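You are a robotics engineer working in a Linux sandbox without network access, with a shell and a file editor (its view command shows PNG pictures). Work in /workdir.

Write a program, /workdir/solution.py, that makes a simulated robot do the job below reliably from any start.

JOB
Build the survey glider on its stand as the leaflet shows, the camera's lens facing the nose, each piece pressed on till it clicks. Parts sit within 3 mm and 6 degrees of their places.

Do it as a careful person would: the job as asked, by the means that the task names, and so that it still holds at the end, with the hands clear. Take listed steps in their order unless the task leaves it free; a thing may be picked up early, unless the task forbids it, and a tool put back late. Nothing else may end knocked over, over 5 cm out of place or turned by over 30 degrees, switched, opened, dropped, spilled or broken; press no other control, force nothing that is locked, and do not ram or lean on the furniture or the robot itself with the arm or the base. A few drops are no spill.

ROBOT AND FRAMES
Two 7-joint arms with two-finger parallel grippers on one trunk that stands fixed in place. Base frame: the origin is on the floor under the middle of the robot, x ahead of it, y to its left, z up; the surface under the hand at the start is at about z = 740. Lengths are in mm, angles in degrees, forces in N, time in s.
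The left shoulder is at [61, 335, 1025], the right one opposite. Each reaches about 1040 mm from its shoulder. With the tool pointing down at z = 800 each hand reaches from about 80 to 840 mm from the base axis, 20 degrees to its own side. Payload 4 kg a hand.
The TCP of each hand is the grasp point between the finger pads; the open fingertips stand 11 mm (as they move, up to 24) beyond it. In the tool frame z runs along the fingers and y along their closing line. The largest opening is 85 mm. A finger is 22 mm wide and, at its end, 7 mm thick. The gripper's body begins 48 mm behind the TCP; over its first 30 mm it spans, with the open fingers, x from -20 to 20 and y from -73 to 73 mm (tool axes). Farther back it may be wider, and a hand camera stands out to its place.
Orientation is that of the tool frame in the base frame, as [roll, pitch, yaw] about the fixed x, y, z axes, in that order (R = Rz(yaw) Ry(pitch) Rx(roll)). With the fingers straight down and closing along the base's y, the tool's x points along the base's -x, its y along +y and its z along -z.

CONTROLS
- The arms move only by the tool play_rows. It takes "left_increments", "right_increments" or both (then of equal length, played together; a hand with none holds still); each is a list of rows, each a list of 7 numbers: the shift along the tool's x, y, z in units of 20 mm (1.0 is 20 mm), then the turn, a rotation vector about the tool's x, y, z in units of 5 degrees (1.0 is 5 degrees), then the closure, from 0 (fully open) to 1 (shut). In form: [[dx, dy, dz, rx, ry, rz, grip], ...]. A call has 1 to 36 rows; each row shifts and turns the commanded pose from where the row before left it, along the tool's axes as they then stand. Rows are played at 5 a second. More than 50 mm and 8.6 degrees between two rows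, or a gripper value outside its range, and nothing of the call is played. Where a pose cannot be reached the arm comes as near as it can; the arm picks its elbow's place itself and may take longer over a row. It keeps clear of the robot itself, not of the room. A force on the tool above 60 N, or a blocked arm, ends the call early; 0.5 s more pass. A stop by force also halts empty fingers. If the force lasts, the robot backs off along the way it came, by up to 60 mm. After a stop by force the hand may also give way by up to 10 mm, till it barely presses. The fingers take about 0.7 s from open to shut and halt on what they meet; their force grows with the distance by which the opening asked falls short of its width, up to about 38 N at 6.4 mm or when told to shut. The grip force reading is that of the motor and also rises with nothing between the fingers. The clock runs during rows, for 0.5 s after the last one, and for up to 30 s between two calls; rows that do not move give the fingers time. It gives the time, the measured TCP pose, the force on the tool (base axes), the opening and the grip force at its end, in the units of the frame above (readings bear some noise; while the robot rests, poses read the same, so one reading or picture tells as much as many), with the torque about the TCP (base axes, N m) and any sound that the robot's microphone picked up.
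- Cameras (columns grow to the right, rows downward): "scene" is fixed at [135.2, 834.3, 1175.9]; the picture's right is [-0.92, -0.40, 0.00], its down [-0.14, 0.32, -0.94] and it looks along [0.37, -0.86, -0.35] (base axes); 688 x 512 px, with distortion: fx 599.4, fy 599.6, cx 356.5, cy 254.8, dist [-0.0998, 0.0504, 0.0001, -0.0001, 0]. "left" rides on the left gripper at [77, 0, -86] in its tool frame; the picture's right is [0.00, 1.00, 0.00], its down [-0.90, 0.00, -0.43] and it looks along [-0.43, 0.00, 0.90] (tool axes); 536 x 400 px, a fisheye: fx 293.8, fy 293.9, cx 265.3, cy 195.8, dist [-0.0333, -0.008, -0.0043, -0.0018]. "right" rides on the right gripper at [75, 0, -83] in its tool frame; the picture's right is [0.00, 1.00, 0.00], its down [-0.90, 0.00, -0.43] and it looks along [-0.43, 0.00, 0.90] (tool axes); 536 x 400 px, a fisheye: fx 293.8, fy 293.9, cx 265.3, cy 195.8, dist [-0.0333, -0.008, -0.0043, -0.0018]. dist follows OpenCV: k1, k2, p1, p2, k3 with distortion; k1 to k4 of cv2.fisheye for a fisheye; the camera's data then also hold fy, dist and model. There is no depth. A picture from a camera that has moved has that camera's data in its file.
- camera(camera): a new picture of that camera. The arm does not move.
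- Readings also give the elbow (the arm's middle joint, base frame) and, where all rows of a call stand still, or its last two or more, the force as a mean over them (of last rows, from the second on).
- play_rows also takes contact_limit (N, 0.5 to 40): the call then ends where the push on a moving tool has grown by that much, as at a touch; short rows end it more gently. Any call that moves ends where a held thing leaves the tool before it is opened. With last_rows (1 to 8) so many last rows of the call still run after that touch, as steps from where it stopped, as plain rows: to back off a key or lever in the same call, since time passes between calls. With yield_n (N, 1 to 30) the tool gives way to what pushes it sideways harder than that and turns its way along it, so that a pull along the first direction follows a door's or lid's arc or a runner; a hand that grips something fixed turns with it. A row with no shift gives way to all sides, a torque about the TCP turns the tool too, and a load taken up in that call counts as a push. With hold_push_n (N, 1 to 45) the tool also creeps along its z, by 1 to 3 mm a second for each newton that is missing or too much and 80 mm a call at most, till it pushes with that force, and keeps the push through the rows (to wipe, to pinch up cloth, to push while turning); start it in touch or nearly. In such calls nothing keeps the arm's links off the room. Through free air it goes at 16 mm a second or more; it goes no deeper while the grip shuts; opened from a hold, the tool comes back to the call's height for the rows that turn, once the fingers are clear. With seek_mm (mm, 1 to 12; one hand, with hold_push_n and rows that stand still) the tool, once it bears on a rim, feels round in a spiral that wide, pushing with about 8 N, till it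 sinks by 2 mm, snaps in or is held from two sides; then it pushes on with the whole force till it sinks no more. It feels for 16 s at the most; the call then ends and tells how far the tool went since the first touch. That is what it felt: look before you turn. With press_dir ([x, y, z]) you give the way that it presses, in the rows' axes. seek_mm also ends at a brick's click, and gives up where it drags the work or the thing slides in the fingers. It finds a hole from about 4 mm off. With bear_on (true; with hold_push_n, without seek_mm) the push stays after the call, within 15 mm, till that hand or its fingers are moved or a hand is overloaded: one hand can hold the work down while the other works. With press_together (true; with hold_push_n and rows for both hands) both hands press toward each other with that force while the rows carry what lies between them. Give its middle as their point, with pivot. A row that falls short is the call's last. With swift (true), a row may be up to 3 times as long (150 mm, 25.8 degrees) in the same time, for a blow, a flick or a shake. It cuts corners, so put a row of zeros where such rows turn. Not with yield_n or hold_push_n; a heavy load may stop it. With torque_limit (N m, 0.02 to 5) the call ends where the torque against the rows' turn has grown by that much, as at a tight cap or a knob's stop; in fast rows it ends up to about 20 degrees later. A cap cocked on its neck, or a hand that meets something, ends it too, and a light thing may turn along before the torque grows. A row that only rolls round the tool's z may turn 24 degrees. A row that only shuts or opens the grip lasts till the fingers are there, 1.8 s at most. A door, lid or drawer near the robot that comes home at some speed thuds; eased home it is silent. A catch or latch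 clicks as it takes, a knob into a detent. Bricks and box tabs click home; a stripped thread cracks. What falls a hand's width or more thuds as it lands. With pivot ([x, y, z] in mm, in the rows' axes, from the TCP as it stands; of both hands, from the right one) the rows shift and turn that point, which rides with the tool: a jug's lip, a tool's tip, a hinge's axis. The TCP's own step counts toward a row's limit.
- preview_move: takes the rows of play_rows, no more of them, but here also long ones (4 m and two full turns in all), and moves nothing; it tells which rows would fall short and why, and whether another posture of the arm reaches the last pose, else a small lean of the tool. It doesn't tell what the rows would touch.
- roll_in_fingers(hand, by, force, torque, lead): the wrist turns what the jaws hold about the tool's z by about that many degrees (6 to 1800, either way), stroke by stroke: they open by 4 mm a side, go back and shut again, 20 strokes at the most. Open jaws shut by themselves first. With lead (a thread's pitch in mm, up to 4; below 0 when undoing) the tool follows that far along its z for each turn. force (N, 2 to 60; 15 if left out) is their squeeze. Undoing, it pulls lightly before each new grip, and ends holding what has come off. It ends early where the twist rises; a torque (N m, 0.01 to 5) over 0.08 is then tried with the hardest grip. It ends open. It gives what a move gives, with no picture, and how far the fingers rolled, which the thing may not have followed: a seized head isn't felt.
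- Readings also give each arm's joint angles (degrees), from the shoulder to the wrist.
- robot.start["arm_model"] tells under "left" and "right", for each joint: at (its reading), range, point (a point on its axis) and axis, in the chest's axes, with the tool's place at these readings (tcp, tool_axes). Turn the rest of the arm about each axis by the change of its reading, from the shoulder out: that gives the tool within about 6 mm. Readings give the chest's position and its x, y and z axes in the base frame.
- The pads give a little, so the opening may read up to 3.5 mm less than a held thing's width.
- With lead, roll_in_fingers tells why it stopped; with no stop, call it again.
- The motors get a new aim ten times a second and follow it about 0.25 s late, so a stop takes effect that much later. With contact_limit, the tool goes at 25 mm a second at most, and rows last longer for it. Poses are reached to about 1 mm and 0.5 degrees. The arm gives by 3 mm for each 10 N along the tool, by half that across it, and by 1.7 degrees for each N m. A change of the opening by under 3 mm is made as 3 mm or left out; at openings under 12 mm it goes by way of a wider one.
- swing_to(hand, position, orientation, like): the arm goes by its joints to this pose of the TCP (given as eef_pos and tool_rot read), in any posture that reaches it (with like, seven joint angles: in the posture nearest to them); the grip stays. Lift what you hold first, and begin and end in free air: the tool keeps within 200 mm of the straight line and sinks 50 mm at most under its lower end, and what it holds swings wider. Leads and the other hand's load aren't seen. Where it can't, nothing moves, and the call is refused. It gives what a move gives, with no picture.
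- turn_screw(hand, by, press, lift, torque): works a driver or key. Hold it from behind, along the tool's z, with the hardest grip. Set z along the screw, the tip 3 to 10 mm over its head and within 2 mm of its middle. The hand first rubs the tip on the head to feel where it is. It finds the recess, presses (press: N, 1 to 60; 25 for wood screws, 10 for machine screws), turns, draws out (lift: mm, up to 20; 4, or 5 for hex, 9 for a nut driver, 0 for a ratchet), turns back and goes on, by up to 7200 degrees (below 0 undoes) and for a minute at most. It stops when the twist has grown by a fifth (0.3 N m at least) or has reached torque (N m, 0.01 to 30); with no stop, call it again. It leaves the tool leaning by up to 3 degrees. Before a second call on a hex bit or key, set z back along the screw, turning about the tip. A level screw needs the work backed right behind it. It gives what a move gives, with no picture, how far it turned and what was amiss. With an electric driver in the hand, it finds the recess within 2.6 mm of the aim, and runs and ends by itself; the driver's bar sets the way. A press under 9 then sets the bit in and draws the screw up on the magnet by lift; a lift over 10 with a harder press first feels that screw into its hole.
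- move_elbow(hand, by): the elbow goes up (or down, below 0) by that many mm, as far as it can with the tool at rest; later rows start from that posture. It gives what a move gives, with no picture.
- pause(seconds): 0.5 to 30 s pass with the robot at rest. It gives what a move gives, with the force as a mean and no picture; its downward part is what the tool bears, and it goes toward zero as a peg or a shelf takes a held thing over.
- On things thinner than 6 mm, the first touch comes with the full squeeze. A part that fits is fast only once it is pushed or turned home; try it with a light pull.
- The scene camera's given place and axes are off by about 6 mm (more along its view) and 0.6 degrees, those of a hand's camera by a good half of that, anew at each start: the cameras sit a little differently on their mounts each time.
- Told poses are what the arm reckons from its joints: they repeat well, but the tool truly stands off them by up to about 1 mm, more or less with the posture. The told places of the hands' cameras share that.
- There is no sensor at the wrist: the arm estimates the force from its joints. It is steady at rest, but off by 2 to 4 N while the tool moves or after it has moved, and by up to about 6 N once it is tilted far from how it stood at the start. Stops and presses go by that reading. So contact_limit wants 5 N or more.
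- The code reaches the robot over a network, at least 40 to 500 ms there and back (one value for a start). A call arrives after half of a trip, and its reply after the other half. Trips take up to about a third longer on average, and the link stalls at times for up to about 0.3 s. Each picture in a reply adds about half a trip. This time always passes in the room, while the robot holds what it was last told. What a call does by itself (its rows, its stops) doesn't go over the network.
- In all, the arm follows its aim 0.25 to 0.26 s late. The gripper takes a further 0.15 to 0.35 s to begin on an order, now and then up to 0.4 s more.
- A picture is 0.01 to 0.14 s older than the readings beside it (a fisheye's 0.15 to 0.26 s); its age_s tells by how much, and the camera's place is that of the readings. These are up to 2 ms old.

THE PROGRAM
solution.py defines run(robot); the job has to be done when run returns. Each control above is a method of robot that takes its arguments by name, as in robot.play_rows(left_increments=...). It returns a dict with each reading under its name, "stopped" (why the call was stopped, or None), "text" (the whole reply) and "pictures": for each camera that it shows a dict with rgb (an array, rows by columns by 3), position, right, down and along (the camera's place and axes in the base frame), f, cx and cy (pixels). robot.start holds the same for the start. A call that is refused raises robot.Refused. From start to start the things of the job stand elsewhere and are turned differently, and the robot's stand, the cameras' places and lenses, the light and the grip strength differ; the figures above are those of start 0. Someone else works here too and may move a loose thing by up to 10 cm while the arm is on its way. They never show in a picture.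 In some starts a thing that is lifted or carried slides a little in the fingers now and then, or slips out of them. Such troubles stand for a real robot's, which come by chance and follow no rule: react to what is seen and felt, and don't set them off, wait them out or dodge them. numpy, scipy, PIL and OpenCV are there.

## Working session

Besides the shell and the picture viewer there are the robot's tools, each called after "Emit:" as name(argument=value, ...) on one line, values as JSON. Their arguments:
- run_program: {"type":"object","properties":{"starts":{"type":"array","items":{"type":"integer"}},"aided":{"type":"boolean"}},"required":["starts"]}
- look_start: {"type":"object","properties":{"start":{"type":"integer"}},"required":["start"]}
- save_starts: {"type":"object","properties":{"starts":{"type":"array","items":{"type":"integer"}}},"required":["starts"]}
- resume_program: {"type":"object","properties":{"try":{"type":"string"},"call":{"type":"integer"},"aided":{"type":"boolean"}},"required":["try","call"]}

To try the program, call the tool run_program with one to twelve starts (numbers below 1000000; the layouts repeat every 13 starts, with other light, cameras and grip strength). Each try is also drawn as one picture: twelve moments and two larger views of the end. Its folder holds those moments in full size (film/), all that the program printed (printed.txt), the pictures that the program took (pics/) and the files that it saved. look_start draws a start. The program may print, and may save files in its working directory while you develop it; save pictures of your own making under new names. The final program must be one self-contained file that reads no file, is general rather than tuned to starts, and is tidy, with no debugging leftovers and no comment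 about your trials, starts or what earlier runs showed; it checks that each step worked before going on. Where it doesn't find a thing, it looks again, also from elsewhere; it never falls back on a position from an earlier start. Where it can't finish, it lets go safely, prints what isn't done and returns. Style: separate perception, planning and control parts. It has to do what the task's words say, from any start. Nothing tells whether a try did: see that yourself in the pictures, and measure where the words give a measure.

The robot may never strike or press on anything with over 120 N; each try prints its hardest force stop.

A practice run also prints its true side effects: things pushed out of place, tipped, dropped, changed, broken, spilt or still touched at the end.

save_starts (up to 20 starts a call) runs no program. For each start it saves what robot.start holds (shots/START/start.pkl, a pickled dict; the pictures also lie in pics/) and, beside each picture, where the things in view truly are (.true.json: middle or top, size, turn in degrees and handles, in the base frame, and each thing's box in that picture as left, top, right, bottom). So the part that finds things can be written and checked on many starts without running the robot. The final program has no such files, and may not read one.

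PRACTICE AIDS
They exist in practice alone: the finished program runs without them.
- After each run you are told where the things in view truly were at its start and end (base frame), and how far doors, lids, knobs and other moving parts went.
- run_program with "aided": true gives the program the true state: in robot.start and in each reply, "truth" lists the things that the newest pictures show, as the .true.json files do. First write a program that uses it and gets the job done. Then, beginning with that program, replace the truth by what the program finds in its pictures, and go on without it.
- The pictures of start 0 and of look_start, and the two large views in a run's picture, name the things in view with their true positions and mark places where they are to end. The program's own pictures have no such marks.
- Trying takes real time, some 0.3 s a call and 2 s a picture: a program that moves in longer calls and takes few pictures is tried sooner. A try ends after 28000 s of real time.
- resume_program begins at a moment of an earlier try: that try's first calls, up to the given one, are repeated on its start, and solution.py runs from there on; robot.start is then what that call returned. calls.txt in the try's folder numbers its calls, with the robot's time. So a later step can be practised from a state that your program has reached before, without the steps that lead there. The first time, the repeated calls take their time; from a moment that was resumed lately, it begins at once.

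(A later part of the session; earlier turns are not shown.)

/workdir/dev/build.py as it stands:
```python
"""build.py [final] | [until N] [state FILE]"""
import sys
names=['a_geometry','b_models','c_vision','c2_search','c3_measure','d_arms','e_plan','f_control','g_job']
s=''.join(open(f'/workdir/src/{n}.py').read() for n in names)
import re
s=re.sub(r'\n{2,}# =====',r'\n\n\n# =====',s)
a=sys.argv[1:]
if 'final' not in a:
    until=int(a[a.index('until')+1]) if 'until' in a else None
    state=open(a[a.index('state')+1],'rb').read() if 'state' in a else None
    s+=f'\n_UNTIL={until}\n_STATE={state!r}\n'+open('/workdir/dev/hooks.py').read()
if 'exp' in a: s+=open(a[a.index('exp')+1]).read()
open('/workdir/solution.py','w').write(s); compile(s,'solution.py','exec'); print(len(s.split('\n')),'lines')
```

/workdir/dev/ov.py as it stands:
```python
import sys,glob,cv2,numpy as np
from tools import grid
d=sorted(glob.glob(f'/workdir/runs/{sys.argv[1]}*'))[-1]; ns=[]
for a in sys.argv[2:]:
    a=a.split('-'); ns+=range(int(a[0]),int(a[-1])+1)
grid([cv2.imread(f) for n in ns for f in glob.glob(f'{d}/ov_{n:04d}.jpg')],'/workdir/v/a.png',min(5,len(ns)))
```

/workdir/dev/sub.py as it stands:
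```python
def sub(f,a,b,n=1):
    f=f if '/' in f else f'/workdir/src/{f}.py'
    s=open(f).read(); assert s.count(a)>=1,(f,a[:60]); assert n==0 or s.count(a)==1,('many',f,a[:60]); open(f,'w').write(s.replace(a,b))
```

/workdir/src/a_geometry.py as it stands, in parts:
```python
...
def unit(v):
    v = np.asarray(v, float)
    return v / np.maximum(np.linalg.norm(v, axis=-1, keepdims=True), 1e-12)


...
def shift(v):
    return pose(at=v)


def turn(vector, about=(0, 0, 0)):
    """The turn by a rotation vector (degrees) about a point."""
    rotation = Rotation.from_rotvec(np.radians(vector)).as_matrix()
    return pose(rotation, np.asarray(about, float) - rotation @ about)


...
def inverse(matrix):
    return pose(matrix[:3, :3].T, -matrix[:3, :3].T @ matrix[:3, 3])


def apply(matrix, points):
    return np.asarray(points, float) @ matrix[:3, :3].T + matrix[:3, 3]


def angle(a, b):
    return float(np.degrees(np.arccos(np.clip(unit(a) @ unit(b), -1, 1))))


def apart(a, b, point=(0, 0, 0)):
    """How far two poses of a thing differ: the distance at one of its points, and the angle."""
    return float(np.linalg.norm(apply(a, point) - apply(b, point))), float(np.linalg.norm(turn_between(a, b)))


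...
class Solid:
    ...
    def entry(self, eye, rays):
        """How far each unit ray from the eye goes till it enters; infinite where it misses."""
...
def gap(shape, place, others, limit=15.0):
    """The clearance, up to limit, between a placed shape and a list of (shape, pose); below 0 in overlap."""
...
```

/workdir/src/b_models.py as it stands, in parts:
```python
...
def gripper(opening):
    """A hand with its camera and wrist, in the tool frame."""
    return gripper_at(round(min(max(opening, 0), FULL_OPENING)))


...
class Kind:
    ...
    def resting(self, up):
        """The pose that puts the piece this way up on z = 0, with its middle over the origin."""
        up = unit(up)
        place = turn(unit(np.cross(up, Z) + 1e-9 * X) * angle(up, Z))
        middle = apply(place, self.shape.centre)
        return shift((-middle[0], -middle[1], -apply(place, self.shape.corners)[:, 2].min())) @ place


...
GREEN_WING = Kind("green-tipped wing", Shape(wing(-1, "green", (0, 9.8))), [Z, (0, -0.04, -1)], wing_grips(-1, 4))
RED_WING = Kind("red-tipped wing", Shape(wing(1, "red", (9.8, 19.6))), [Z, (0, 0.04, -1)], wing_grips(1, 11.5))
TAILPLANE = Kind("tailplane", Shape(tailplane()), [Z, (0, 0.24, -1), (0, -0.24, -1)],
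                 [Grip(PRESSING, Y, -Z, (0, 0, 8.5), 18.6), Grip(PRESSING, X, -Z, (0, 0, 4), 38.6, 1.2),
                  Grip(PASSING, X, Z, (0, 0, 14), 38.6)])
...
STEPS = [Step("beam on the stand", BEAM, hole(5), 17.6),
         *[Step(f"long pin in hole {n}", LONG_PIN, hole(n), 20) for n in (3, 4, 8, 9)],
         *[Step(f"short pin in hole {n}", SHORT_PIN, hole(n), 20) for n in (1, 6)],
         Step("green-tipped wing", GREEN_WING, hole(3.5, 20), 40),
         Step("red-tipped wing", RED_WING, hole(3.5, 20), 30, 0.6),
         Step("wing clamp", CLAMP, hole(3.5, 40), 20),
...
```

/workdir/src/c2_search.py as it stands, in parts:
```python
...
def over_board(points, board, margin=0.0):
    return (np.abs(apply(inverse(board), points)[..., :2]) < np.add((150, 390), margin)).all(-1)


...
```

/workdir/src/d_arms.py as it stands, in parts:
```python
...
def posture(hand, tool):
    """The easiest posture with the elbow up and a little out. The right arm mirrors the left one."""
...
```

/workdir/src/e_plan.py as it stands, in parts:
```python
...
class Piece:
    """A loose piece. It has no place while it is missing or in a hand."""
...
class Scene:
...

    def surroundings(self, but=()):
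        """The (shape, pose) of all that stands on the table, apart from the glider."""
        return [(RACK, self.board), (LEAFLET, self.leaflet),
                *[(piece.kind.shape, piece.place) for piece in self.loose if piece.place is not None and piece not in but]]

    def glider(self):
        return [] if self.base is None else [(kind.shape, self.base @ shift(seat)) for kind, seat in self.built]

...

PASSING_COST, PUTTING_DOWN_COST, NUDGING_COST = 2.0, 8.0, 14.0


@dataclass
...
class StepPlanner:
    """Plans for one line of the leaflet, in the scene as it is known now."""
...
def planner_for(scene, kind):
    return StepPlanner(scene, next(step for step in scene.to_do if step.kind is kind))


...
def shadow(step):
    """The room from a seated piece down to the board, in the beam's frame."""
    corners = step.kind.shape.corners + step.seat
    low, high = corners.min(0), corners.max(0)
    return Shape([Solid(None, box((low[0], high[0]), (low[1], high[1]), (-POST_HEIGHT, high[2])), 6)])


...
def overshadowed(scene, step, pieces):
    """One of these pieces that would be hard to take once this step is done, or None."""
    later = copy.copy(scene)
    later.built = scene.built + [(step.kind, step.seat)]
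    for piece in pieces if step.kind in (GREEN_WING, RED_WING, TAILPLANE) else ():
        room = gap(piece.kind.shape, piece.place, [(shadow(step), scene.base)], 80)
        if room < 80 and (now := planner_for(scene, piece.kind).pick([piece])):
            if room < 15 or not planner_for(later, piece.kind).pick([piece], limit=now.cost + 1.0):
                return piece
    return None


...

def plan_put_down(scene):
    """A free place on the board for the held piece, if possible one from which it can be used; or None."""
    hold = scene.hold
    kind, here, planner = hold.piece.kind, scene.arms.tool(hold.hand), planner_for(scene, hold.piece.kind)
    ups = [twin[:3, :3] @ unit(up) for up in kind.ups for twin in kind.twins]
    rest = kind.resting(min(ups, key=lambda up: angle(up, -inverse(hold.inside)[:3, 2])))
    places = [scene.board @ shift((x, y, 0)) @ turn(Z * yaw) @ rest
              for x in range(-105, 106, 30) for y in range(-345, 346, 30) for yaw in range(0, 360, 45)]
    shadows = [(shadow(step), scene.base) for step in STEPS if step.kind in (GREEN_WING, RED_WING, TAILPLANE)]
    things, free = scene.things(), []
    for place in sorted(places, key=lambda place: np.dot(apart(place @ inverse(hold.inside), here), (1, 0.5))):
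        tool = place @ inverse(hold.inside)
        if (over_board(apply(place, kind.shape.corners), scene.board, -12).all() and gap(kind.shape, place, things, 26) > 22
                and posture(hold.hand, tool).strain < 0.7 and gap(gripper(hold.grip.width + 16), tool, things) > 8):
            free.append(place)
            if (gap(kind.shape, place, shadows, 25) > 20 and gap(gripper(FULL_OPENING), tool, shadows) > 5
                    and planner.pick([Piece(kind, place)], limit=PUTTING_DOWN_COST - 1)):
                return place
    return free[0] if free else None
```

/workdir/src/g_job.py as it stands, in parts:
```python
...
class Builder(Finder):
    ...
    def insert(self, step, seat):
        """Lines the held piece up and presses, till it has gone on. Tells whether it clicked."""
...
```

```bash
cd /workdir; ls v/det*; cat dev/dbg2.py; cat dev/det1.py; ALL=1 timeout 550 python3 dev/plan1.py 2 | cut -c1-250
```

```text
v/det1.pkl
v/det1.png
v/det2.pkl
v/det2.png
v/det3.pkl
v/det3.png
v/det4.pkl
v/det4.png
v/det5.pkl
v/det5.png
v/det6.pkl
v/det6.png
if not sc.hold:
  for q in sc.loose:
    if q.kind is step.kind:
      print('piece',q.place[:3,3].round(),[(o.kind.name,round(gap(q.kind.shape,q.place,[(o.kind.shape,o.place)]),1)) for o in sc.loose if o is not q and gap(q.kind.shape,q.place,[(o.kind.shape,o.place)])<15],gap(q.kind.shape,q.place,[(RACK,board)]))
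      for g in q.kind.grasps:
        tool=q.place@g.tool
        if angle(tool[:3,2],-Z)<8:
          for h in 'right',:
            a=approach(sc,h,q,g); print('  ',h,g2s(g),a and round(a.cost,2),round(posture(h,tool).strain,2),round(gap(gripper(g.grip.width+9),tool,[(q.kind.shape,q.place)]),1),round(gap(gripper(g.grip.width+9),tool,sc.things(but=[q])),1),round(gap(gripper(g.grip.width),tool,[(GROUND,board)]),1),round(pl.sequel(h,g,q.place[:3,3]),2))
from tools import *
S=load('a_geometry','b_models','c_vision','c2_search'); from sol import *
import glob
for st in map(int,sys.argv[1:]):
    A=pickle.load(open(sorted(glob.glob(f'runs/*_start{st}/shots.pkl'))[-1],'rb')); views=make_views(S,A); T=truth(st); t0=time.time()
    board=find_board(views); board=calibrate_on_board(board,[[v for v in views if v.shot['cam']==h] for h in('left','right')]); leaf=find_leaflet(views,board)
    yaw=lambda P:round(np.degrees(np.arctan2(P[1,0],P[0,0])),1)
    print(st,'board',board[:3,3].round(1),yaw(board),'leaf',leaf[:3,3].round(),yaw(leaf),[(t['centre'],t['yaw']) for t in T if 'glider' in t['name']],round(time.time()-t0,1))
    known=[(RACK,board),(LEAFLET,leaf)]; ims=[]; res=[]
    for col,group in itertools.groupby(KINDS,key=lambda k:k.colour):
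        group=list(group); t0=time.time(); f=discover([k for k in group for _ in range(k.count)],views,known,board); left={k:k.count for k in group}; line=''
        for k,b in f:
            c=apply(b.place,k.shape.centre); e=min((c-t['centre'] for t in T if t['name']==k.name),key=np.linalg.norm)
            line+=f" | {k.name[:6]}{'' if left[k]>0 else ' EXTRA'} {np.linalg.norm(e):.0f} {b.support:.2f}{' up%.0f'%b.place[2,2] if 'pin' in k.name and abs(b.place[2,2])>.5 else ''}"
            if left[k]>0: known.append((k.shape,b.place)); res.append((k.name,b.place))
            left[k]-=1
            v=best_views(views,k.shape,b.place,1)[0]; tr=Trace(v,b,[]); tr.search(3); ims.append(label(draw([tr],200),k.name))
        print(f' ({time.time()-t0:.0f}s)',line,[k.name for k in left if left[k]>0] or '',end='')
    print(); grid(ims,f'v/det{st}.png',8); pickle.dump((board,leaf,res),open(f'v/det{st}.pkl','wb'))
== start 2
beam on the stand  pick l g(-15, 0, 4)Y l0 c2.2 [1] [1] seat l c1.7 [2] v0.0 [1] [1] (1s)
long pin in hole 3 pick r g(0, -4.5, 5)X l0 c3.0 [1] [1] meet g(0, 0, 24)Y l10 c0.8 z828 [1] [1] seat l c0.2 [1] v0.0 [1] [1] (2s)
long pin in hole 4 pick r g(0, -4.5, 5)X l0 c3.1 [1] [1] meet g(0, 0, 24)Y l10 c0.7 z828 [1] [1] seat l c0.2 [1] v0.0 [1] [1L] (2s)
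long pin in hole 8 pick l g(0, -4.5, 5)X l0 c2.6 [1] [1] meet g(0, 0, 24)Y l0 c0.5 z834 [1] [2L] seat r c0.0 [1] v0.0 [1] [1] (2s)
long pin in hole 9 pick r g(0, -4.5, 5)X l10 c3.9 [1] [1] meet g(0, 0, 24)Y l0 c0.6 z826 [1] [1] seat l c0.0 [2] v0.0 [1] [1L] (1s)
short pin in hole  pick r g(0, -4.5, 5)X l0 c3.4 [1] [1] meet g(0, 0, 24)Y l20 c1.1 z862 [1] [1] seat l c0.3 [1] v0.0 [1] [1L] (1s)
short pin in hole  pick r g(0, -4.5, 5)X l0 c2.4 [1] [1] meet g(0, 0, 24)Y l0 c0.1 z862 [1] [1] seat l c0.0 [1] v0.0 [1] [1L] (1s)
green-tipped wing  ASIDE red-tipped wing pick r g(-2.5, 75, 1.5)X l0 c0.4 [1] [1] PUTDOWN [1] ASIDE tailplane pick r g(0, 0, 8.5)Y l0 c0.3 [1] [1] PUTDOWN [1] pick l g(0, -5, 4)X l-10 c3.4 [1] [1] seat l c1.1 [2] v0.0 [1] [1] (3s)
red-tipped wing    NO PICK (10s)
wing clamp         pick l g(0, 0, 4)Y l10 c1.1 [1] [1] seat l c0.2 [2] v0.0 [1] [1] (4s)
tailplane          pick r g(0, 0, 8.5)Y l0 c0.7 [1] [1] seat r c0.5 [2] v0.0 [1] [1] (1s)
fin                pick l g(0, -6.5, 7)X l0 c3.1 [1] [1] meet g(0, 0, 5)Y l0 c0.1 z824 [1] [1] seat r c0.0 [2] v0.0 [1] [1] (1s)
canopy             pick l g(0, -7, 7)X l0 c4.2 [1] [1] meet g(0, 0, 3)Y l20 c1.9 z837 [1] [2] seat r c0.3 [2] v0.0 [1] [1] (2s)
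camera pod         pick l g(0, 0, 5)Y l0 c0.2 [1] [1] seat l c0.0 [1] v0.0 [1] [1] (1s)
```

```bash
cd /workdir; PD=1 DBG=red timeout 550 python3 dev/plan1.py 2 | cut -c1-250 | awk '!(/^fail/ && n++>6)'
```

```text
== start 2
long pin in hole 3 pick r g(0, -4.5, 5)X l0 c3.0 [1] [1] meet g(0, 0, 24)Y l10 c0.8 z828 [1] [1] seat l c0.2 [1] v0.0 [1] [1] (2s)
long pin in hole 4 pick r g(0, -4.5, 5)X l0 c3.1 [1] [1] meet g(0, 0, 24)Y l10 c0.7 z828 [1] [1] seat l c0.2 [1] v0.0 [1] [1L] (2s)
long pin in hole 9 pick r g(0, -4.5, 5)X l10 c3.9 [1] [1] meet g(0, 0, 24)Y l0 c0.6 z826 [1] [1] seat l c0.0 [2] v0.0 [1] [1L] (1s)
short pin in hole  pick r g(0, -4.5, 5)X l0 c3.4 [1] [1] meet g(0, 0, 24)Y l20 c1.1 z862 [1] [1] seat l c0.3 [1] v0.0 [1] [1L] (1s)
green-tipped wing  ASIDE red-tipped wing pick r g(-2.5, 75, 1.5)X l0 c0.4 [1] [1] PUTDOWN [1] ASIDE tailplane pick r g(0, 0, 8.5)Y l0 c0.3 [1] [1] PUTDOWN [1] pick l g(0, -5, 4)X l-10 c3.4 [1] [1] seat l c1.1 [2] v0.0 [1] [1] (3s)
piece [ 754. -115.  748.] [] 15.0
   right g(0, 5, 11.5)X l0 None 0.94 4.7 -8.3 11.5 8.0
   right g(0, 5, 11.5)X l0 None 0.94 4.7 -8.3 11.5 8.0
   right g(0, 10, 11.5)X l0 None 0.9 4.7 -7.8 11.5 8.0
   right g(0, 10, 11.5)X l0 None 0.9 4.7 -7.8 11.5 8.0
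   right g(-2.5, 75, 1.5)X l0 None 0.54 3.4 -7.6 1.5 8.0
   right g(-2.5, 75, 1.5)X l0 None 0.54 3.4 -7.6 1.5 8.0
red-tipped wing    NO PICK (10s)
wing clamp         pick l g(0, 0, 4)Y l10 c1.1 [1] [1] seat l c0.2 [2] v0.0 [1] [1] (5s)
canopy             pick l g(0, -7, 7)X l0 c4.2 [1] [1] meet g(0, 0, 3)Y l20 c1.9 z837 [1] [2] seat r c0.3 [2] v0.0 [1] [1] (2s)
```

View /workdir/shots/2/pics/000_scene.png

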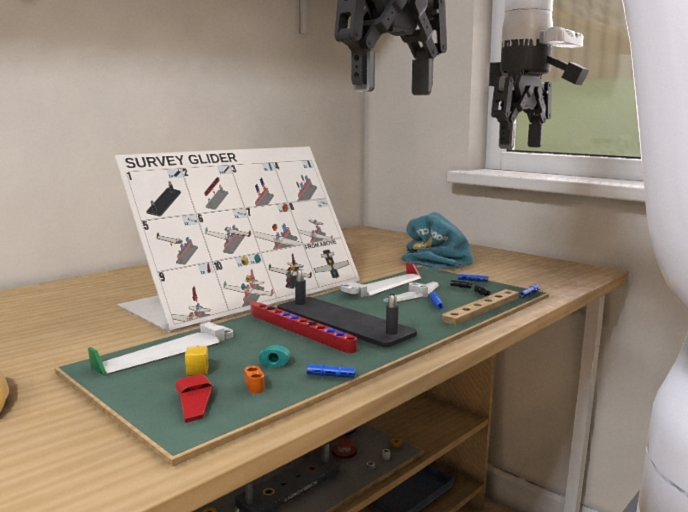

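```bash
cd /workdir; cat > /tmp/e1.py <<'E'
import sys; sys.path.insert(0,'dev')
from sub import sub
s=open('src/e_plan.py').read()
i=s.index('def plan_put_down(scene):')
s=s[:i]+'''def plan_put_down(scene):
    """A free place on the board for the held piece, if possible one from which it can be used in its turn; or None."""
    hold, kind, here = scene.hold, scene.hold.piece.kind, scene.arms.tool(scene.hold.hand)
    step = planner_for(scene, kind).step
    planner = StepPlanner(scene.after(scene.to_do[:scene.to_do.index(step)]), step)
    shadows = [(shadow(earlier), scene.base) for earlier in STEPS[:STEPS.index(step)] if earlier.kind in OVERHANGING]
    ups = [twin[:3, :3] @ unit(up) for up in kind.ups for twin in kind.twins]
    rest = kind.resting(min(ups, key=lambda up: angle(up, -inverse(hold.inside)[:3, 2])))
    places = [scene.board @ shift((x, y, 0)) @ turn(Z * yaw) @ rest
              for x in range(-120, 121, 30) for y in range(-345, 346, 30) for yaw in range(0, 360, 30)]
    things, found = scene.things(), []
    for place in sorted(places, key=lambda place: np.dot(apart(place @ inverse(hold.inside), here), (1, 0.5))):
        tool = place @ inverse(hold.inside)
        if (over_board(apply(place, kind.shape.corners), scene.board, -12).all()
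                and (room := gap(kind.shape, place, things, 22)) > 12 and posture(hold.hand, tool).strain < 0.7
                and gap(gripper(hold.grip.width + 16), tool, things) > 8):
            shade = 20 - gap(kind.shape, place, shadows, 20)
            pick = shade < 15 and planner.pick([Piece(kind, place)])
            found.append(((pick.cost if pick else 2 * NUDGING_COST) + (22 - room + shade) / 5, place))
            if found[-1][0] < PASSING_COST + 2.5 or len(found) > 150:
                break
    return min(found, key=lambda entry: entry[0])[1] if found else None
'''
open('src/e_plan.py','w').write(s)
sub('e_plan','''    later = copy.copy(scene)
    later.built = scene.built + [(step.kind, step.seat)]
    for piece in pieces if step.kind in (GREEN_WING, RED_WING, TAILPLANE) else ():''','''    later = scene.after([step])
    for piece in pieces if step.kind in OVERHANGING else ():''')
sub('e_plan','''PASSING_COST, PUTTING_DOWN_COST, NUDGING_COST = 2.0, 8.0, 14.0
''','''PASSING_COST, PUTTING_DOWN_COST, NUDGING_COST = 2.0, 8.0, 14.0
OVERHANGING = (GREEN_WING, RED_WING, TAILPLANE)
''')
sub('e_plan','''    def surroundings(self, but=()):''','''    def after(self, steps):
        """The scene with the pieces of these steps on the glider."""
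        later = copy.copy(self)
        later.built = self.built + [(step.kind, step.seat) for step in steps]
        return later

    def surroundings(self, but=()):''')
E
python3 /tmp/e1.py; ALL=1 timeout 550 python3 dev/plan1.py 2 | cut -c1-250 | sed -n '9,12p'; timeout 550 python3 dev/plan1.py 1 4 5 6| cut -c1-250
```

```text
green-tipped wing  ASIDE red-tipped wing pick r g(-2.5, 75, 1.5)X l0 c0.4 [1] [1] PUTDOWN [1] ASIDE tailplane pick r g(0, 0, 8.5)Y l0 c0.0 [1] [1] PUTDOWN [1] pick l g(0, -5, 4)X l-10 c3.4 [1] [1] seat l c1.1 [2] v0.0 [1] [1] (4s)
red-tipped wing    pick r g(0, 5, 11.5)X l-10 c2.7 [1] [1] seat r c0.6 [2] v0.0 [1] [1] (11s)
wing clamp         pick l g(0, 0, 4)Y l10 c0.9 [1L] [1] seat l c0.2 [2] v0.0 [1] [1] (4s)
tailplane          pick r g(0, 0, 8.5)Y l0 c1.0 [1] [1] seat r c0.5 [3] v0.0 [1] [1] (1s)
== start 1
long pin in hole 8 pick r g(0, -4.5, 34)X l0 c8.0 [1] [1] PUTDOWN [1] pick r g(0, -4.5, 5)X l0 c2.4 [1] [1] meet g(0, 0, 24)Y l0 c0.4 z827 [2] [1] seat l c0.0 [1] v0.0 [1] [1] (3s)
long pin in hole 9 ASIDE short pin pick r g(0, -4.5, 5)X l0 c0.1 [1] [1] PUTDOWN [1] pick r g(0, -4.5, 5)X l0 c3.7 [1] [1] meet g(0, 0, 24)Y l0 c0.2 z823 [1] [1] seat l c0.0 [2] v0.0 [1] [1L] (5s)
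green-tipped wing  ASIDE canopy pick l g(0, -7, 7)X l0 c0.2 [1] [1] PUTDOWN [1] pick l g(0, -5, 4)X l0 c0.2 [1] [2] seat l c0.0 [2] v0.1 park [1] [2] park [1] [2] (3s)
red-tipped wing    ASIDE tailplane pick r g(0, 0, 8.5)Y l0 c0.2 [1] [1] PUTDOWN [1] pick r g(0, 5, 11.5)X l0 c0.4 [1] [1] seat r c0.1 [2] v0.1 park [1] [2] park [1] [2] (3s)
== start 4
long pin in hole 8 pick r g(0, -4.5, 34)X l10 c9.0 [1] [1] PUTDOWN [1] pick r g(0, -4.5, 5)X l0 c2.4 [1] [1] meet g(0, 0, 24)Y l0 c0.3 z833 [1] [1] seat l c0.0 [1] v0.0 [1] [1] (2s)
long pin in hole 9 pick r g(8, -4, 29.8)Z l0 c9.8 [1] [1] PUTDOWN [1] pick r g(0, -4.5, 5)X l0 c2.4 [1] [1] meet g(0, 0, 24)Y l0 c0.1 z823 [1] [1] seat l c0.0 [2] v0.0 [1] [1L] (2s)
short pin in hole  pick r g(8, -4, 19.8)Z l0 c10.6 [1] [1] PUTDOWN [1] pick r g(0, -4.5, 5)X l0 c2.4 [1] [1] meet g(0, 0, 24)Y l0 c0.2 z865 [1] [1] seat l c0.0 [1] v0.0 [1] [1L] (3s)
green-tipped wing  ASIDE fin pick l g(0, -6.5, 7)X l0 c0.2 [1] [1] PUTDOWN [1] pick l g(0, -5, 4)X l0 c0.6 [1] [2] seat l c0.0 [2] v0.0 [3] park [1] [2] (7s)
fin                pick l g(0, -6.5, 7)X l-20 c4.5 [1] [2] meet g(0, 0, 5)Y l0 c1.2 z887 [2] [1] seat r c0.4 [1] v0.0 [1] [1] (6s)
canopy             pick l g(0, -7, 7)X l-10 c3.5 [1] [1] meet g(0, 0, 3)Y l0 c0.9 z840 [1] [1] seat r c0.0 [2] v0.0 [1] [1] (3s)
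== start 5
long pin in hole 8 pick r g(0, -4.5, 5)X l-20 c3.8 [1] [1] meet g(0, 0, 24)Y l0 c0.5 z831 [3L] [1] seat l c0.0 [1] v0.0 [1] [1L] (3s)
long pin in hole 9 pick r g(0, -4.5, 1)X l-20 c5.8 [1] [1] meet g(0, 0, 24)Y l0 c0.7 z824 [2] [1] seat l c0.0 [2] v0.0 [1] [1] (2s)
short pin in hole  pick r g(0, -4.5, 1)X l-10 c4.5 [1] [1] meet g(0, 0, 24)Y l0 c0.5 z833 [3] [1] seat l c0.0 [1] v0.0 [1] [1] (2s)
green-tipped wing  ASIDE wing clamp pick l g(0, 0, 4)Y l0 c0.1 [1] [1] PUTDOWN [2] ASIDE camera pod pick l g(0, 0, 5)Y l0 c0.1 [1] [1] PUTDOWN [1] pick l g(0, -5, 4)X l0 c0.3 [1] [2] seat l c0.0 [2] v0.0 park [1] [2] park [1] [2] (4s)
fin                pick l g(0, -6.5, 7)X l-10 c4.1 [1] [1] meet g(0, 0, 5)Y l0 c1.3 z867 SELFPARK [2] [1] seat r c0.0 [1] v0.0 [1] [1] (6s)
camera pod         pick l g(0, 0, 5)Y l-20 c2.7 [1] [1] seat l c0.3 [3] v0.2 [1L] [1L] (2s)
== start 6
long pin in hole 3 pick r g(0, -4.5, 5)X l0 c3.1 [1] [1] meet g(0, 0, 24)Y l0 c0.9 z834 [1] [1L] seat l c0.0 [1L] v0.0 [1L] [1L] (10s)
long pin in hole 4 pick r g(0, -4.5, 5)X l0 c3.5 [1] [1] meet g(0, 0, 24)Y l0 c0.6 z834 [1] [1] seat l c0.0 [1] v0.0 park [1] [2L] [1L] (7s)
long pin in hole 8 pick l g(0, -4.5, 5)X l0 c3.6 [1] [1] meet g(0, 0, 24)Y l0 c0.5 z834 [1] [1L] seat r c0.0 [1L] v0.0 park [1] [2L] [1L] (8s)
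short pin in hole  pick l g(0, -4.5, 5)X l0 c3.6 [1] [1] meet g(0, 0, 24)Y l0 c0.6 z839 [1] [1L] seat r c0.0 [1L] v0.0 park [1] [2L] [1L] (8s)
green-tipped wing  ASIDE red-tipped wing pick l g(0, 5, 11.5)X l0 c0.1 [1] [2] PUTDOWN [3] ASIDE tailplane pick r g(0, 0, 8.5)Y l0 c0.3 [1] [1] PUTDOWN [1] pick l g(0, -5, 4)X l-10 c1.2 [1] [1L] seat l c0.2 [2L] v0.0 park [1] [2] park [1] [2] (7s)
wing clamp         pick l g(0, 0, 4)Y l-20 c2.0 [1] [1] seat l c0.3 [2] v0.0 [1L] [1L] (1s)
```

```bash
cd /workdir; python3 dev/build.py
```

```text
2302 lines
```

Emit:
run_program(starts=[0,1,2,4])

```text
start 0: the program ran to its end; ended at 923 s after 512 calls; force stops 0; side effects: none; picture: runs/017_start0/film.png
truly, at the start (base frame, mm): glider stand middle [508.0, 40.0, 783.0], turned -90.0 degrees; fuselage beam middle [490.0, 132.0, 759.0], turned -90.0 degrees; long jumbo pin middle [388.0, -65.0, 756.0], turned 111.0 degrees; long jumbo pin middle [404.0, -333.0, 756.0], turned 160.0 degrees; long jumbo pin middle [451.0, -174.0, 756.0], turned -54.0 degrees; long jumbo pin middle [354.0, -324.0, 755.0], turned 128.0 degrees; short jumbo pin middle [514.0, -150.0, 756.0], turned 44.0 degrees; short jumbo pin middle [422.0, -133.0, 756.0], turned -54.0 degrees; green-tipped wing middle [641.0, 349.0, 762.0], turned -167.0 degrees; red-tipped wing middle [598.0, -160.0, 762.0], turned -92.0 degrees; wing clamp middle [427.0, 317.0, 759.0], turned -159.0 degrees; tailplane middle [488.0, -276.0, 759.0], turned 54.0 degrees; tail fin middle [487.0, 317.0, 756.0], turned 61.0 degrees; canopy middle [549.0, 250.0, 760.0], turned -163.0 degrees; camera pod middle [468.0, 214.0, 764.0], turned 140.0 degrees; glider board middle [500.0, 40.0,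 750.0], turned -90.0 degrees
truly, at the end (base frame, mm): glider stand middle [508.0, 40.0, 783.0], turned -90.0 degrees; fuselage beam middle [498.0, 40.0, 809.0], turned -90.0 degrees; long jumbo pin middle [488.0, 40.0, 828.0], turned -79.0 degrees; long jumbo pin middle [588.0, 40.0, 828.0], turned -78.0 degrees; long jumbo pin middle [468.0, 40.0, 828.0], turned -102.0 degrees; long jumbo pin middle [568.0, 40.0, 828.0], turned 168.0 degrees; short jumbo pin middle [428.0, 40.0, 818.0], turned -66.0 degrees; short jumbo pin middle [528.0, 40.0, 818.0], turned -101.0 degrees; green-tipped wing middle [480.0, 131.0, 832.0], turned -90.0 degrees; red-tipped wing middle [478.0, -51.0, 832.0], turned -91.0 degrees; wing clamp middle [478.0, 40.0, 848.0], turned -91.0 degrees; tailplane middle [591.0, -95.0, 759.0], turned -90.0 degrees; tail fin middle [487.0, 317.0, 756.0], turned 61.0 degrees; canopy middle [549.0, 250.0, 760.0], turned -163.0 degrees; camera pod middle [411.0, 205.0, 764.0], turned 150.0 degrees; teal t-shirt middle [693.0, -460.0, 772.0], its own corners (two of the hem, then the upper outer ends) [[614.0, -465.0, 741.0], [686.0, -456.0, 741.0], [743.0, -559.0, 741.0], [638.0, -384.0, 741.0]], the middle of its top edge [777.0, -483.0, 745.0], 21% lying open
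beam on the stand: done
long pin in hole 3: done
long pin in hole 4: done
long pin in hole 8: the left hand did not get where it should
long pin in hole 8: done
long pin in hole 9: done
short pin in hole 1: the short pin doesn't sit in the fingers as it should
short pin in hole 1: the short pin doesn't sit in the fingers as it should
short pin in hole 1: the short pin doesn't sit in the fingers as it should
short pin in hole 1: done
short pin in hole 6: done
green-tipped wing: done
red-tipped wing: done
wing clamp: done
tailplane: the left hand did not get where it should
tailplane: the left hand did not get where it should
tailplane: the left hand did not get where it should
tailplane: the left hand did not get where it should
tailplane: the left hand did not get where it should
tailplane: the left hand did not get where it should
Stopping: dev: too many mishaps.
Not done: tailplane, fin, canopy, camera pod.

start 1: the program ran to its end; ended at 1860 s after 806 calls; force stops 2, the hardest at 60 N; side effects: none; picture: runs/017_start1/film.png
truly, at the start (base frame, mm): glider stand middle [508.0, -10.0, 783.0], turned -90.0 degrees; fuselage beam middle [444.0, 93.0, 759.0], turned -99.0 degrees; long jumbo pin middle [355.0, 11.0, 755.0], turned -120.0 degrees; long jumbo pin middle [465.0, -175.0, 756.0], turned -10.0 degrees; long jumbo pin middle [434.0, -300.0, 756.0], turned 72.0 degrees; long jumbo pin middle [422.0, -243.0, 756.0], turned -24.0 degrees; short jumbo pin middle [454.0, -232.0, 756.0], turned 43.0 degrees; short jumbo pin middle [431.0, -355.0, 756.0], turned -64.0 degrees; green-tipped wing middle [612.0, 319.0, 762.0], turned -88.0 degrees; red-tipped wing middle [598.0, -211.0, 762.0], turned -92.0 degrees; wing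 clamp middle [459.0, 336.0, 759.0], turned 150.0 degrees; tailplane middle [521.0, -244.0, 759.0], turned -85.0 degrees; tail fin middle [516.0, 335.0, 756.0], turned 99.0 degrees; canopy middle [429.0, 164.0, 760.0], turned 152.0 degrees; camera pod middle [493.0, 236.0, 764.0], turned -20.0 degrees; glider board middle [500.0, -10.0, 750.0], turned -90.0 degrees
truly, at the end (base frame, mm): glider stand middle [509.0, -9.0, 783.0], turned -90.0 degrees; fuselage beam middle [499.0, -9.0, 809.0], turned 90.0 degrees; long jumbo pin middle [491.0, 70.0, 756.0], turned 173.0 degrees; long jumbo pin middle [468.0, 80.0, 756.0], turned 15.0 degrees; long jumbo pin middle [569.0, -9.0, 828.0], turned 169.0 degrees; long jumbo pin middle [589.0, -9.0, 828.0], turned -146.0 degrees; short jumbo pin middle [529.0, -9.0, 818.0], turned -101.0 degrees; short jumbo pin middle [429.0, -10.0, 818.0], turned -79.0 degrees; green-tipped wing middle [477.0, 92.0, 789.0], turned -90.0 degrees; red-tipped wing middle [526.0, -119.0, 762.0], turned -3.0 degrees; wing clamp middle [461.0, 336.0, 759.0], turned 150.0 degrees; tailplane middle [528.0, -235.0, 759.0], turned -90.0 degrees; tail fin middle [517.0, 335.0, 756.0], turned 99.0 degrees; canopy middle [412.0, 155.0, 760.0], turned 149.0 degrees; camera pod middle [510.0, 227.0, 764.0], turned -18.0 degrees; teal t-shirt middle [693.0, -511.0, 772.0], its own corners (two of the hem, then the upper outer ends) [[614.0, -515.0, 741.0], [686.0, -507.0, 741.0], [742.0, -609.0, 741.0], [638.0, -434.0, 741.0]], the middle of its top edge [777.0, -533.0, 745.0], 21% lying open
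beam on the stand: done
long pin in hole 3: done
long pin in hole 4: done
long pin in hole 8: done
long pin in hole 9: done
short pin in hole 1: done
short pin in hole 6: done
green-tipped wing: the green-tipped wing is not on its seat
green-tipped wing: the green-tipped wing is not on its seat
green-tipped wing: the green-tipped wing is not on its seat
green-tipped wing: the piece has slipped out of the fingers
green-tipped wing: the green-tipped wing doesn't sit in the fingers as it should
green-tipped wing: the fingers can't get at the green-tipped wing
green-tipped wing: the green-tipped wing is not on its seat
green-tipped wing: done
red-tipped wing: the red-tipped wing is not on its seat
red-tipped wing: the red-tipped wing doesn't sit in the fingers as it should
red-tipped wing: the fingers can't get at the red-tipped wing
Stopping: dev: too many mishaps.
Not done: red-tipped wing, wing clamp, tailplane, fin, canopy, camera pod.

start 2: the program ran to its end; ended at 823 s after 452 calls; force stops 0; side effects: gl tail is still touched; picture: runs/017_start2/film.png
truly, at the start (base frame, mm): glider stand middle [658.0, -10.0, 783.0], turned -90.0 degrees; fuselage beam middle [679.0, 64.0, 759.0], turned 89.0 degrees; long jumbo pin middle [528.0, 143.0, 756.0], turned -63.0 degrees; long jumbo pin middle [612.0, -193.0, 756.0], turned 60.0 degrees; long jumbo pin middle [522.0, -362.0, 756.0], turned 11.0 degrees; long jumbo pin middle [649.0, -368.0, 756.0], turned -60.0 degrees; short jumbo pin middle [639.0, -311.0, 756.0], turned -76.0 degrees; short jumbo pin middle [585.0, -298.0, 756.0], turned 65.0 degrees; green-tipped wing middle [743.0, 246.0, 762.0], turned -88.0 degrees; red-tipped wing middle [748.0, -210.0, 762.0], turned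 -92.0 degrees; wing clamp middle [571.0, 228.0, 759.0], turned -114.0 degrees; tailplane middle [670.0, -215.0, 759.0], turned -87.0 degrees; tail fin middle [579.0, 303.0, 756.0], turned 167.0 degrees; canopy middle [611.0, 163.0, 760.0], turned -51.0 degrees; camera pod middle [660.0, 251.0, 764.0], turned 54.0 degrees; glider board middle [650.0, -10.0, 750.0], turned -90.0 degrees
truly, at the end (base frame, mm): glider stand middle [657.0, -9.0, 783.0], turned -90.0 degrees; fuselage beam middle [667.0, -9.0, 809.0], turned 90.0 degrees; long jumbo pin middle [677.0, -8.0, 828.0], turned -102.0 degrees; long jumbo pin middle [577.0, -9.0, 828.0], turned -74.0 degrees; long jumbo pin middle [697.0, -8.0, 829.0], turned -79.0 degrees; long jumbo pin middle [597.0, -9.0, 828.0], turned -167.0 degrees; short jumbo pin middle [637.0, -9.0, 818.0], turned -77.0 degrees; short jumbo pin middle [737.0, -8.0, 818.0], turned -77.0 degrees; green-tipped wing middle [686.0, -99.0, 832.0], turned 90.0 degrees; red-tipped wing middle [686.0, 82.0, 832.0], turned 90.0 degrees; wing clamp middle [687.0, -8.0, 848.0], turned -88.0 degrees; tailplane middle [479.0, -368.0, 1036.0], turned 0.0 degrees; tail fin middle [579.0, 303.0, 756.0], turned 167.0 degrees; canopy middle [611.0, 163.0, 760.0], turned -51.0 degrees; camera pod middle [660.0, 251.0, 764.0], turned 54.0 degrees
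beam on the stand: done
long pin in hole 3: done
long pin in hole 4: done
long pin in hole 8: done
long pin in hole 9: done
short pin in hole 1: done
short pin in hole 6: done
green-tipped wing: the piece has slipped out of the fingers
green-tipped wing: the piece has slipped out of the fingers
green-tipped wing: done
red-tipped wing: done
wing clamp: done
tailplane: the left hand did not get where it should
tailplane: the left hand did not get where it should
tailplane: the left hand did not get where it should
tailplane: the left hand did not get where it should
tailplane: the left hand did not get where it should
tailplane: the left hand did not get where it should
tailplane: the left hand did not get where it should
tailplane: the left hand did not get where it should
Stopping: dev: too many mishaps.
Not done: tailplane, fin, canopy, camera pod.

start 4: the program ran to its end; ended at 975 s after 415 calls; force stops 0; side effects: none; picture: runs/017_start4/film.png
truly, at the start (base frame, mm): glider stand middle [508.0, 40.0, 783.0], turned -90.0 degrees; fuselage beam middle [490.0, 132.0, 759.0], turned -90.0 degrees; long jumbo pin middle [342.0, -170.0, 753.0], turned -144.0 degrees; long jumbo pin middle [451.0, -210.0, 756.0], turned -42.0 degrees; long jumbo pin middle [428.0, -299.0, 756.0], turned -28.0 degrees; long jumbo pin middle [415.0, -208.0, 756.0], turned -8.0 degrees; short jumbo pin middle [358.0, -240.0, 756.0], turned -16.0 degrees; short jumbo pin middle [447.0, -135.0, 756.0], turned 2.0 degrees; green-tipped wing middle [593.0, 296.0, 762.0], turned -88.0 degrees; red-tipped wing middle [598.0, -160.0, 762.0], turned -92.0 degrees; wing clamp middle [424.0, 311.0, 759.0], turned -89.0 degrees; tailplane middle [507.0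, -295.0, 759.0], turned 86.0 degrees; tail fin middle [467.0, 273.0, 756.0], turned 174.0 degrees; canopy middle [494.0, 393.0, 760.0], turned 113.0 degrees; camera pod middle [416.0, 367.0, 764.0], turned 51.0 degrees; glider board middle [500.0, 40.0, 750.0], turned -90.0 degrees
truly, at the end (base frame, mm): glider stand middle [508.0, 40.0, 783.0], turned -90.0 degrees; fuselage beam middle [498.0, 40.0, 809.0], turned -90.0 degrees; long jumbo pin middle [568.0, 40.0, 828.0], turned -172.0 degrees; long jumbo pin middle [468.0, 40.0, 828.0], turned 169.0 degrees; long jumbo pin middle [488.0, 40.0, 828.0], turned -99.0 degrees; long jumbo pin middle [588.0, 40.0, 828.0], turned -122.0 degrees; short jumbo pin middle [359.0, -240.0, 756.0], turned -16.0 degrees; short jumbo pin middle [441.0, 115.0, 769.0], turned -180.0 degrees; green-tipped wing middle [593.0, 296.0, 762.0], turned -88.0 degrees; red-tipped wing middle [598.0, -160.0, 762.0], turned -92.0 degrees; wing clamp middle [424.0, 311.0, 759.0], turned -89.0 degrees; tailplane middle [507.0, -295.0, 759.0], turned 86.0 degrees; tail fin middle [467.0, 273.0, 756.0], turned 174.0 degrees; canopy middle [494.0, 393.0, 760.0], turned 113.0 degrees; camera pod middle [416.0, 367.0, 764.0], turned 51.0 degrees; teal t-shirt middle [694.0, -460.0, 772.0], its own corners (two of the hem, then the upper outer ends) [[614.0, -465.0, 741.0], [686.0, -456.0, 741.0], [743.0, -559.0, 741.0], [638.0, -384.0, 741.0]], the middle of its top edge [777.0, -483.0, 745.0], 21% lying open
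beam on the stand: done
long pin in hole 3: done
long pin in hole 4: done
long pin in hole 8: the right hand did not get where it should
long pin in hole 8: the right hand did not get where it should
long pin in hole 8: the right hand did not get where it should
long pin in hole 8: done
long pin in hole 9: done
short pin in hole 1: the short pin doesn't sit in the fingers as it should
short pin in hole 1: the short pin doesn't sit in the fingers as it should
short pin in hole 1: the short pin is no longer where it was seen
short pin in hole 1: the short pin is no longer where it was seen
short pin in hole 1: the short pin is no longer where it was seen
short pin in hole 1: the short pin is no longer where it was seen
short pin in hole 1: the short pin is no longer where it was seen
Stopping: dev: too many mishaps.
Not done: short pin in hole 1, short pin in hole 6, green-tipped wing, red-tipped wing, wing clamp, tailplane, fin, canopy, camera pod.
```

```bash
cd /workdir; cat > dev/lg.py <<'E'
"""lg.py RUN t0 t1 [width]: log lines between sim times"""
import sys,glob,re
d=sorted(glob.glob(f'/workdir/runs/{sys.argv[1]}*'))[-1]; t0,t1=float(sys.argv[2]),float(sys.argv[3]); w=int(sys.argv[4]) if len(sys.argv)>4 else 200
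for l in open(d+'/log.txt'):
    try: t=float(l.split()[0])
    except: t=t0
    if t0<=t<=t1 and '   state ' not in l:
        l=re.sub(r'(\d)\.0\b',r'\1',l.rstrip()).replace(', ',',').replace('the force on the tool changed by as much as was asked','LIMIT').replace('it sank and bears again,or is held from two sides','SANK').replace('tool went since the first touch','went'); l=re.sub(' +',' ',l).replace(' []','')
        print(l[:w])
E
grep -n "EXC\|==" runs/017_start0/log.txt | cut -c1-130
```

```text
17:  31.3 == beam on the stand cpu 19
30:  83.0 == long pin in hole 3 cpu 22
47: 134.5 == long pin in hole 4 cpu 26
63: 188.5 == long pin in hole 8 cpu 31
73: 217.3   EXC hand_over Mishap('the left hand did not get where it should')
86: 265.9 == long pin in hole 9 cpu 37
109: 339.5 == short pin in hole 1 cpu 43
121: 385.3   EXC sight_held Mishap("the short pin doesn't sit in the fingers as it should")
133: 446.7   EXC sight_held Mishap("the short pin doesn't sit in the fingers as it should")
148: 506.4   EXC sight_held Mishap("the short pin doesn't sit in the fingers as it should")
164: 559.8 == short pin in hole 6 cpu 78
180: 607.9 == green-tipped wing cpu 82
200: 686.9 == red-tipped wing cpu 96
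214: 729.9 == wing clamp cpu 104
228: 772.8 == tailplane cpu 107
237: 805.6   EXC seat Mishap('the left hand did not get where it should')
240: 820.9   EXC seat Mishap('the left hand did not get where it should')
244: 836.5   EXC seat Mishap('the left hand did not get where it should')
254: 876.5   EXC seat Mishap('the left hand did not get where it should')
257: 891.8   EXC seat Mishap('the left hand did not get where it should')
261: 906.1   EXC seat Mishap('the left hand did not get where it should')
262: 906.1   EXC carry_out GiveUp('dev: too many mishaps')
```

```bash
cd /workdir; python3 dev/lg.py 017_start0 188 240 230; echo; python3 dev/lg.py 017_start0 339 400 200; echo;  python3 dev/lg.py 017_start0 772 840 230
```

```text
 188.5 seated#38 0.91 0.8 [0.1,-0.3,-1.5] [-0.6,0,-0.1]
 188.5 == long pin in hole 8 cpu 31
 188.5 take right long pin [332.1,-342.3,753.2] (0,-4.5,5)X lean-10 c3.7 open28
 197.9 track#39 long pin 0.89/0.89 d[0.6,0.3,-0] a1 | tailplane 0.00/1.00 d[0,0,0] a0 | long pin 0.94/0.94 d[0.1,-0.6,-1.3] a1
 200.2 track#41 long pin 0.90/0.92 d[-0.3,0,-0.7] a2 | tailplane 0.00/1.00 d[0,0,0] a0 | long pin 0.94/0.95 d[0.2,0.4,0.1] a3
 204.4 closed right 12.2 for 11.8
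 205.8 held#42 r [0.85] n1 [-0.8,-0.1,-0.1] [0,-1,0.5] flip-40
 205.8 hand_over [521,-218.9,825.7] (0,0,24)Y lean0 c0.7
 209.4 elbow {'hand': 'right','by': 81.98593762452902} [-34,48.6,-34.3,100,-21.8,45.7,115.2]
 217.3 move left [520.4,-155.2,900.7] off [36.5 12.6] dj 301 [-2,89,-111,84,86,74,175] ['left hand out of reach,approached as far as the arm can: row 23 (row 23: joint 7 at its end (1 is at the shoulder); short by 14 mm and 5 degr
 217.3 EXC hand_over Mishap('the left hand did not get where it should')
 217.3 elbow {'hand': 'left','by': 281.43234093901856} [-1.8,88.7,-110.8,83.9,85.9,73.7,175.2]
 223.8 elbow {'hand': 'left','by': 113.18540538651723} [-42.4,24,-55.1,84.2,19.6,81.8,77.2]
 226.1 hand_over [521.1,-219,825.8] (0,0,24)Y lean0 c0.7
 231.5 held#44 lr [0.71,0.87] n11 [-0.1,0.2,-0.1] [0,1.4,-0.7] flip-63
 233.6 held#46 lr [0.73,0.85] n11 [-0,-0.1,0.1] [-0.1,-0,0.2] flip-64
 239.1 closed left 11.8 for 11.8

 339.5 seated#72 0.93 0.75 [0.5,-0.8,-0.8] [0,0.6,0.2]
 339.5 == short pin in hole 1 cpu 43
 339.5 take right short pin [501.3,-134.8,755.2] (0,-4.5,5)X lean0 c2.6 open28
 347.1 track#73 short pin 0.97/0.97 d[-0.5,-0.1,-1.2] a1 | red-tipped wing 0.94/0.94 d[0.5,-1,-0.1] a1 | tailplane 0.94/0.94 d[0,-1.1,-0.6] a4 | short pin 0.81/0.81 d[0.4,-1.2,1.4] a1
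 348.9 track#75 short pin 0.89/0.86 d[0.3,-0.8,1.2] a1 | red-tipped wing 0.94/0.95 d[0,-0,-0.8] a0 | tailplane 0.91/0.92 d[-0.2,-0.4,-0.8] a0 | short pin 0.82/1.00 d[0.4,-0.3,0.6] a0
 353.1 closed right 11.8 for 11.8
 354.6 held#76 r [0.76] n1 [-0.4,0,-1] [-0,-2.5,-0.6]
 354.6 hand_over [520.8,-116,862.7] (0,0,24)Y lean0 c0.2
 361.6 held#78 lr [0.7,1] n11 [0.7,0.1,-0.9] [-0,-0.7,-0.3]
 366.5 closed left 12.2 for 11.8
 369.8 held#80 lr [0.69,0.51] n11 [0.6,-0.2,-0.2] [-0,-0.9,0]
 369.8 seat left [426.9,39.2,838.1]
 385.3 EXC sight_held Mishap("the short pin doesn't sit in the fingers as it should")
 385.3 held#82 lr [0.37,0.2] n11 [0,-0,-0] [0,0,0] G0.79 d[0.4,-0,0.3] @[80.4,1.8,78.1] tilt177.2 yaw89.9
 389.7 put_down
 397.6 take right short pin [440.7,-34.8,787.8] (0,0,24)Y lean0 c0 open28

 772.8 seated#170 0.74 0.76 [0,0.3,0.2] [0.1,0.1,-0.5]
 772.8 == tailplane cpu 107
 772.8 take right tailplane [515.5,-259.5,748.4] (0,0,8.5)Y lean0 c0.6 open35
 780.5 track#171 tailplane 0.94/0.94 d[0.7,-1.5,0.4] a1
 782.1 track#173 tailplane 0.92/0.92 d[0,0.2,0.3] a1
 786.5 closed right 18.2 for 18.6
 788.1 held#174 r [0.9] n1 [-0.4,-0.1,0] [0,-0.7,0.1]
 788.1 seat right [576.9,39.5,816.6]
 805.6 move left [411,-56,932.5] off [77.4 0.4] dj 14 [80,42,7,85,51,87,-30] ['left hand out of reach,approached as far as the arm can: row 3 (row 3: the arm would meet the other arm; short by 3 mm and 0 degrees)']
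 805.6 EXC seat Mishap('the left hand did not get where it should')
 811.8 seat right [576.9,39.5,816.6]
 820.9 move left [411,-56,932.5] off [79.2 0.2] dj 6 [75,42,-1,85,55,90,-33] ['left hand out of reach,approached as far as the arm can: row 3 (row 3: the arm would meet the other arm; short by 5 mm and 0 degrees)']
 820.9 EXC seat Mishap('the left hand did not get where it should')
 825.7 move left [480,300,1060] off [2.1 0.2] dj 19 [-23,20,-38,84,12,80,75]
 827.1 seat right [576.9,39.5,816.6]
 836.5 move left [411,-56,932.5] off [80.1 0.2] dj 2 [71,42,-9,85,59,94,-35] ['left hand out of reach,approached as far as the arm can: row 3 (row 3: the arm would meet the other arm; short by 6 mm and 0 degrees)']
 836.5 EXC seat Mishap('the left hand did not get where it should')
```

```bash
cd /workdir; python3 dev/ov.py 017_start0 77-112; for s in 1 2 4; do echo; grep "EXC\|==" runs/017_start$s/log.txt | cut -c1-110 | grep -v "==.*pin in hole [349]"; done
```

```text
  39.4 == beam on the stand cpu 27
 430.1 == long pin in hole 8 cpu 279
 690.5 == short pin in hole 1 cpu 295
 794.0 == short pin in hole 6 cpu 300
 893.9 == green-tipped wing cpu 306
1232.1   EXC close_on Slip('the piece has slipped out of the fingers')
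1233.4   EXC move Slip('the piece has slipped out of the fingers')
1330.9   EXC sight_held Mishap("the green-tipped wing doesn't sit in the fingers as it should")
1607.0 == red-tipped wing cpu 458
1765.7   EXC sight_held Mishap("the red-tipped wing doesn't sit in the fingers as it should")
1851.3   EXC carry_out GiveUp('dev: too many mishaps')

  32.2 == beam on the stand cpu 20
 189.8 == long pin in hole 8 cpu 31
 300.2 == short pin in hole 1 cpu 38
 356.6 == short pin in hole 6 cpu 42
 413.2 == green-tipped wing cpu 47
 426.7   EXC close_on Slip('the piece has slipped out of the fingers')
 441.6   EXC close_on Slip('the piece has slipped out of the fingers')
 442.7   EXC move Slip('the piece has slipped out of the fingers')
 552.5 == red-tipped wing cpu 58
 610.3 == wing clamp cpu 71
 656.7 == tailplane cpu 78
 685.4   EXC seat Mishap('the left hand did not get where it should')
 697.1   EXC seat Mishap('the left hand did not get where it should')
 708.8   EXC seat Mishap('the left hand did not get where it should')
 744.1   EXC seat Mishap('the left hand did not get where it should')
 753.6   EXC seat Mishap('the left hand did not get where it should')
 763.0   EXC seat Mishap('the left hand did not get where it should')
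 796.5   EXC seat Mishap('the left hand did not get where it should')
 805.3   EXC seat Mishap('the left hand did not get where it should')
 805.3   EXC carry_out GiveUp('dev: too many mishaps')
 809.2   EXC put_down Mishap('the right hand did not get where it should')

  38.8 == beam on the stand cpu 22
 247.3 == long pin in hole 8 cpu 36
 326.9   EXC seat Mishap('the right hand did not get where it should')
 340.5   EXC seat Mishap('the right hand did not get where it should')
 350.0   EXC seat Mishap('the right hand did not get where it should')
 497.5 == short pin in hole 1 cpu 51
 549.6   EXC sight_held Mishap("the short pin doesn't sit in the fingers as it should")
 590.2   EXC sight_held Mishap("the short pin doesn't sit in the fingers as it should")
 611.6   EXC take Mishap('the short pin is no longer where it was seen')
 686.6   EXC take Mishap('the short pin is no longer where it was seen')
 748.5   EXC take Mishap('the short pin is no longer where it was seen')
 913.0   EXC take Mishap('the short pin is no longer where it was seen')
 970.4   EXC take Mishap('the short pin is no longer where it was seen')
 970.4   EXC carry_out GiveUp('dev: too many mishaps')
```

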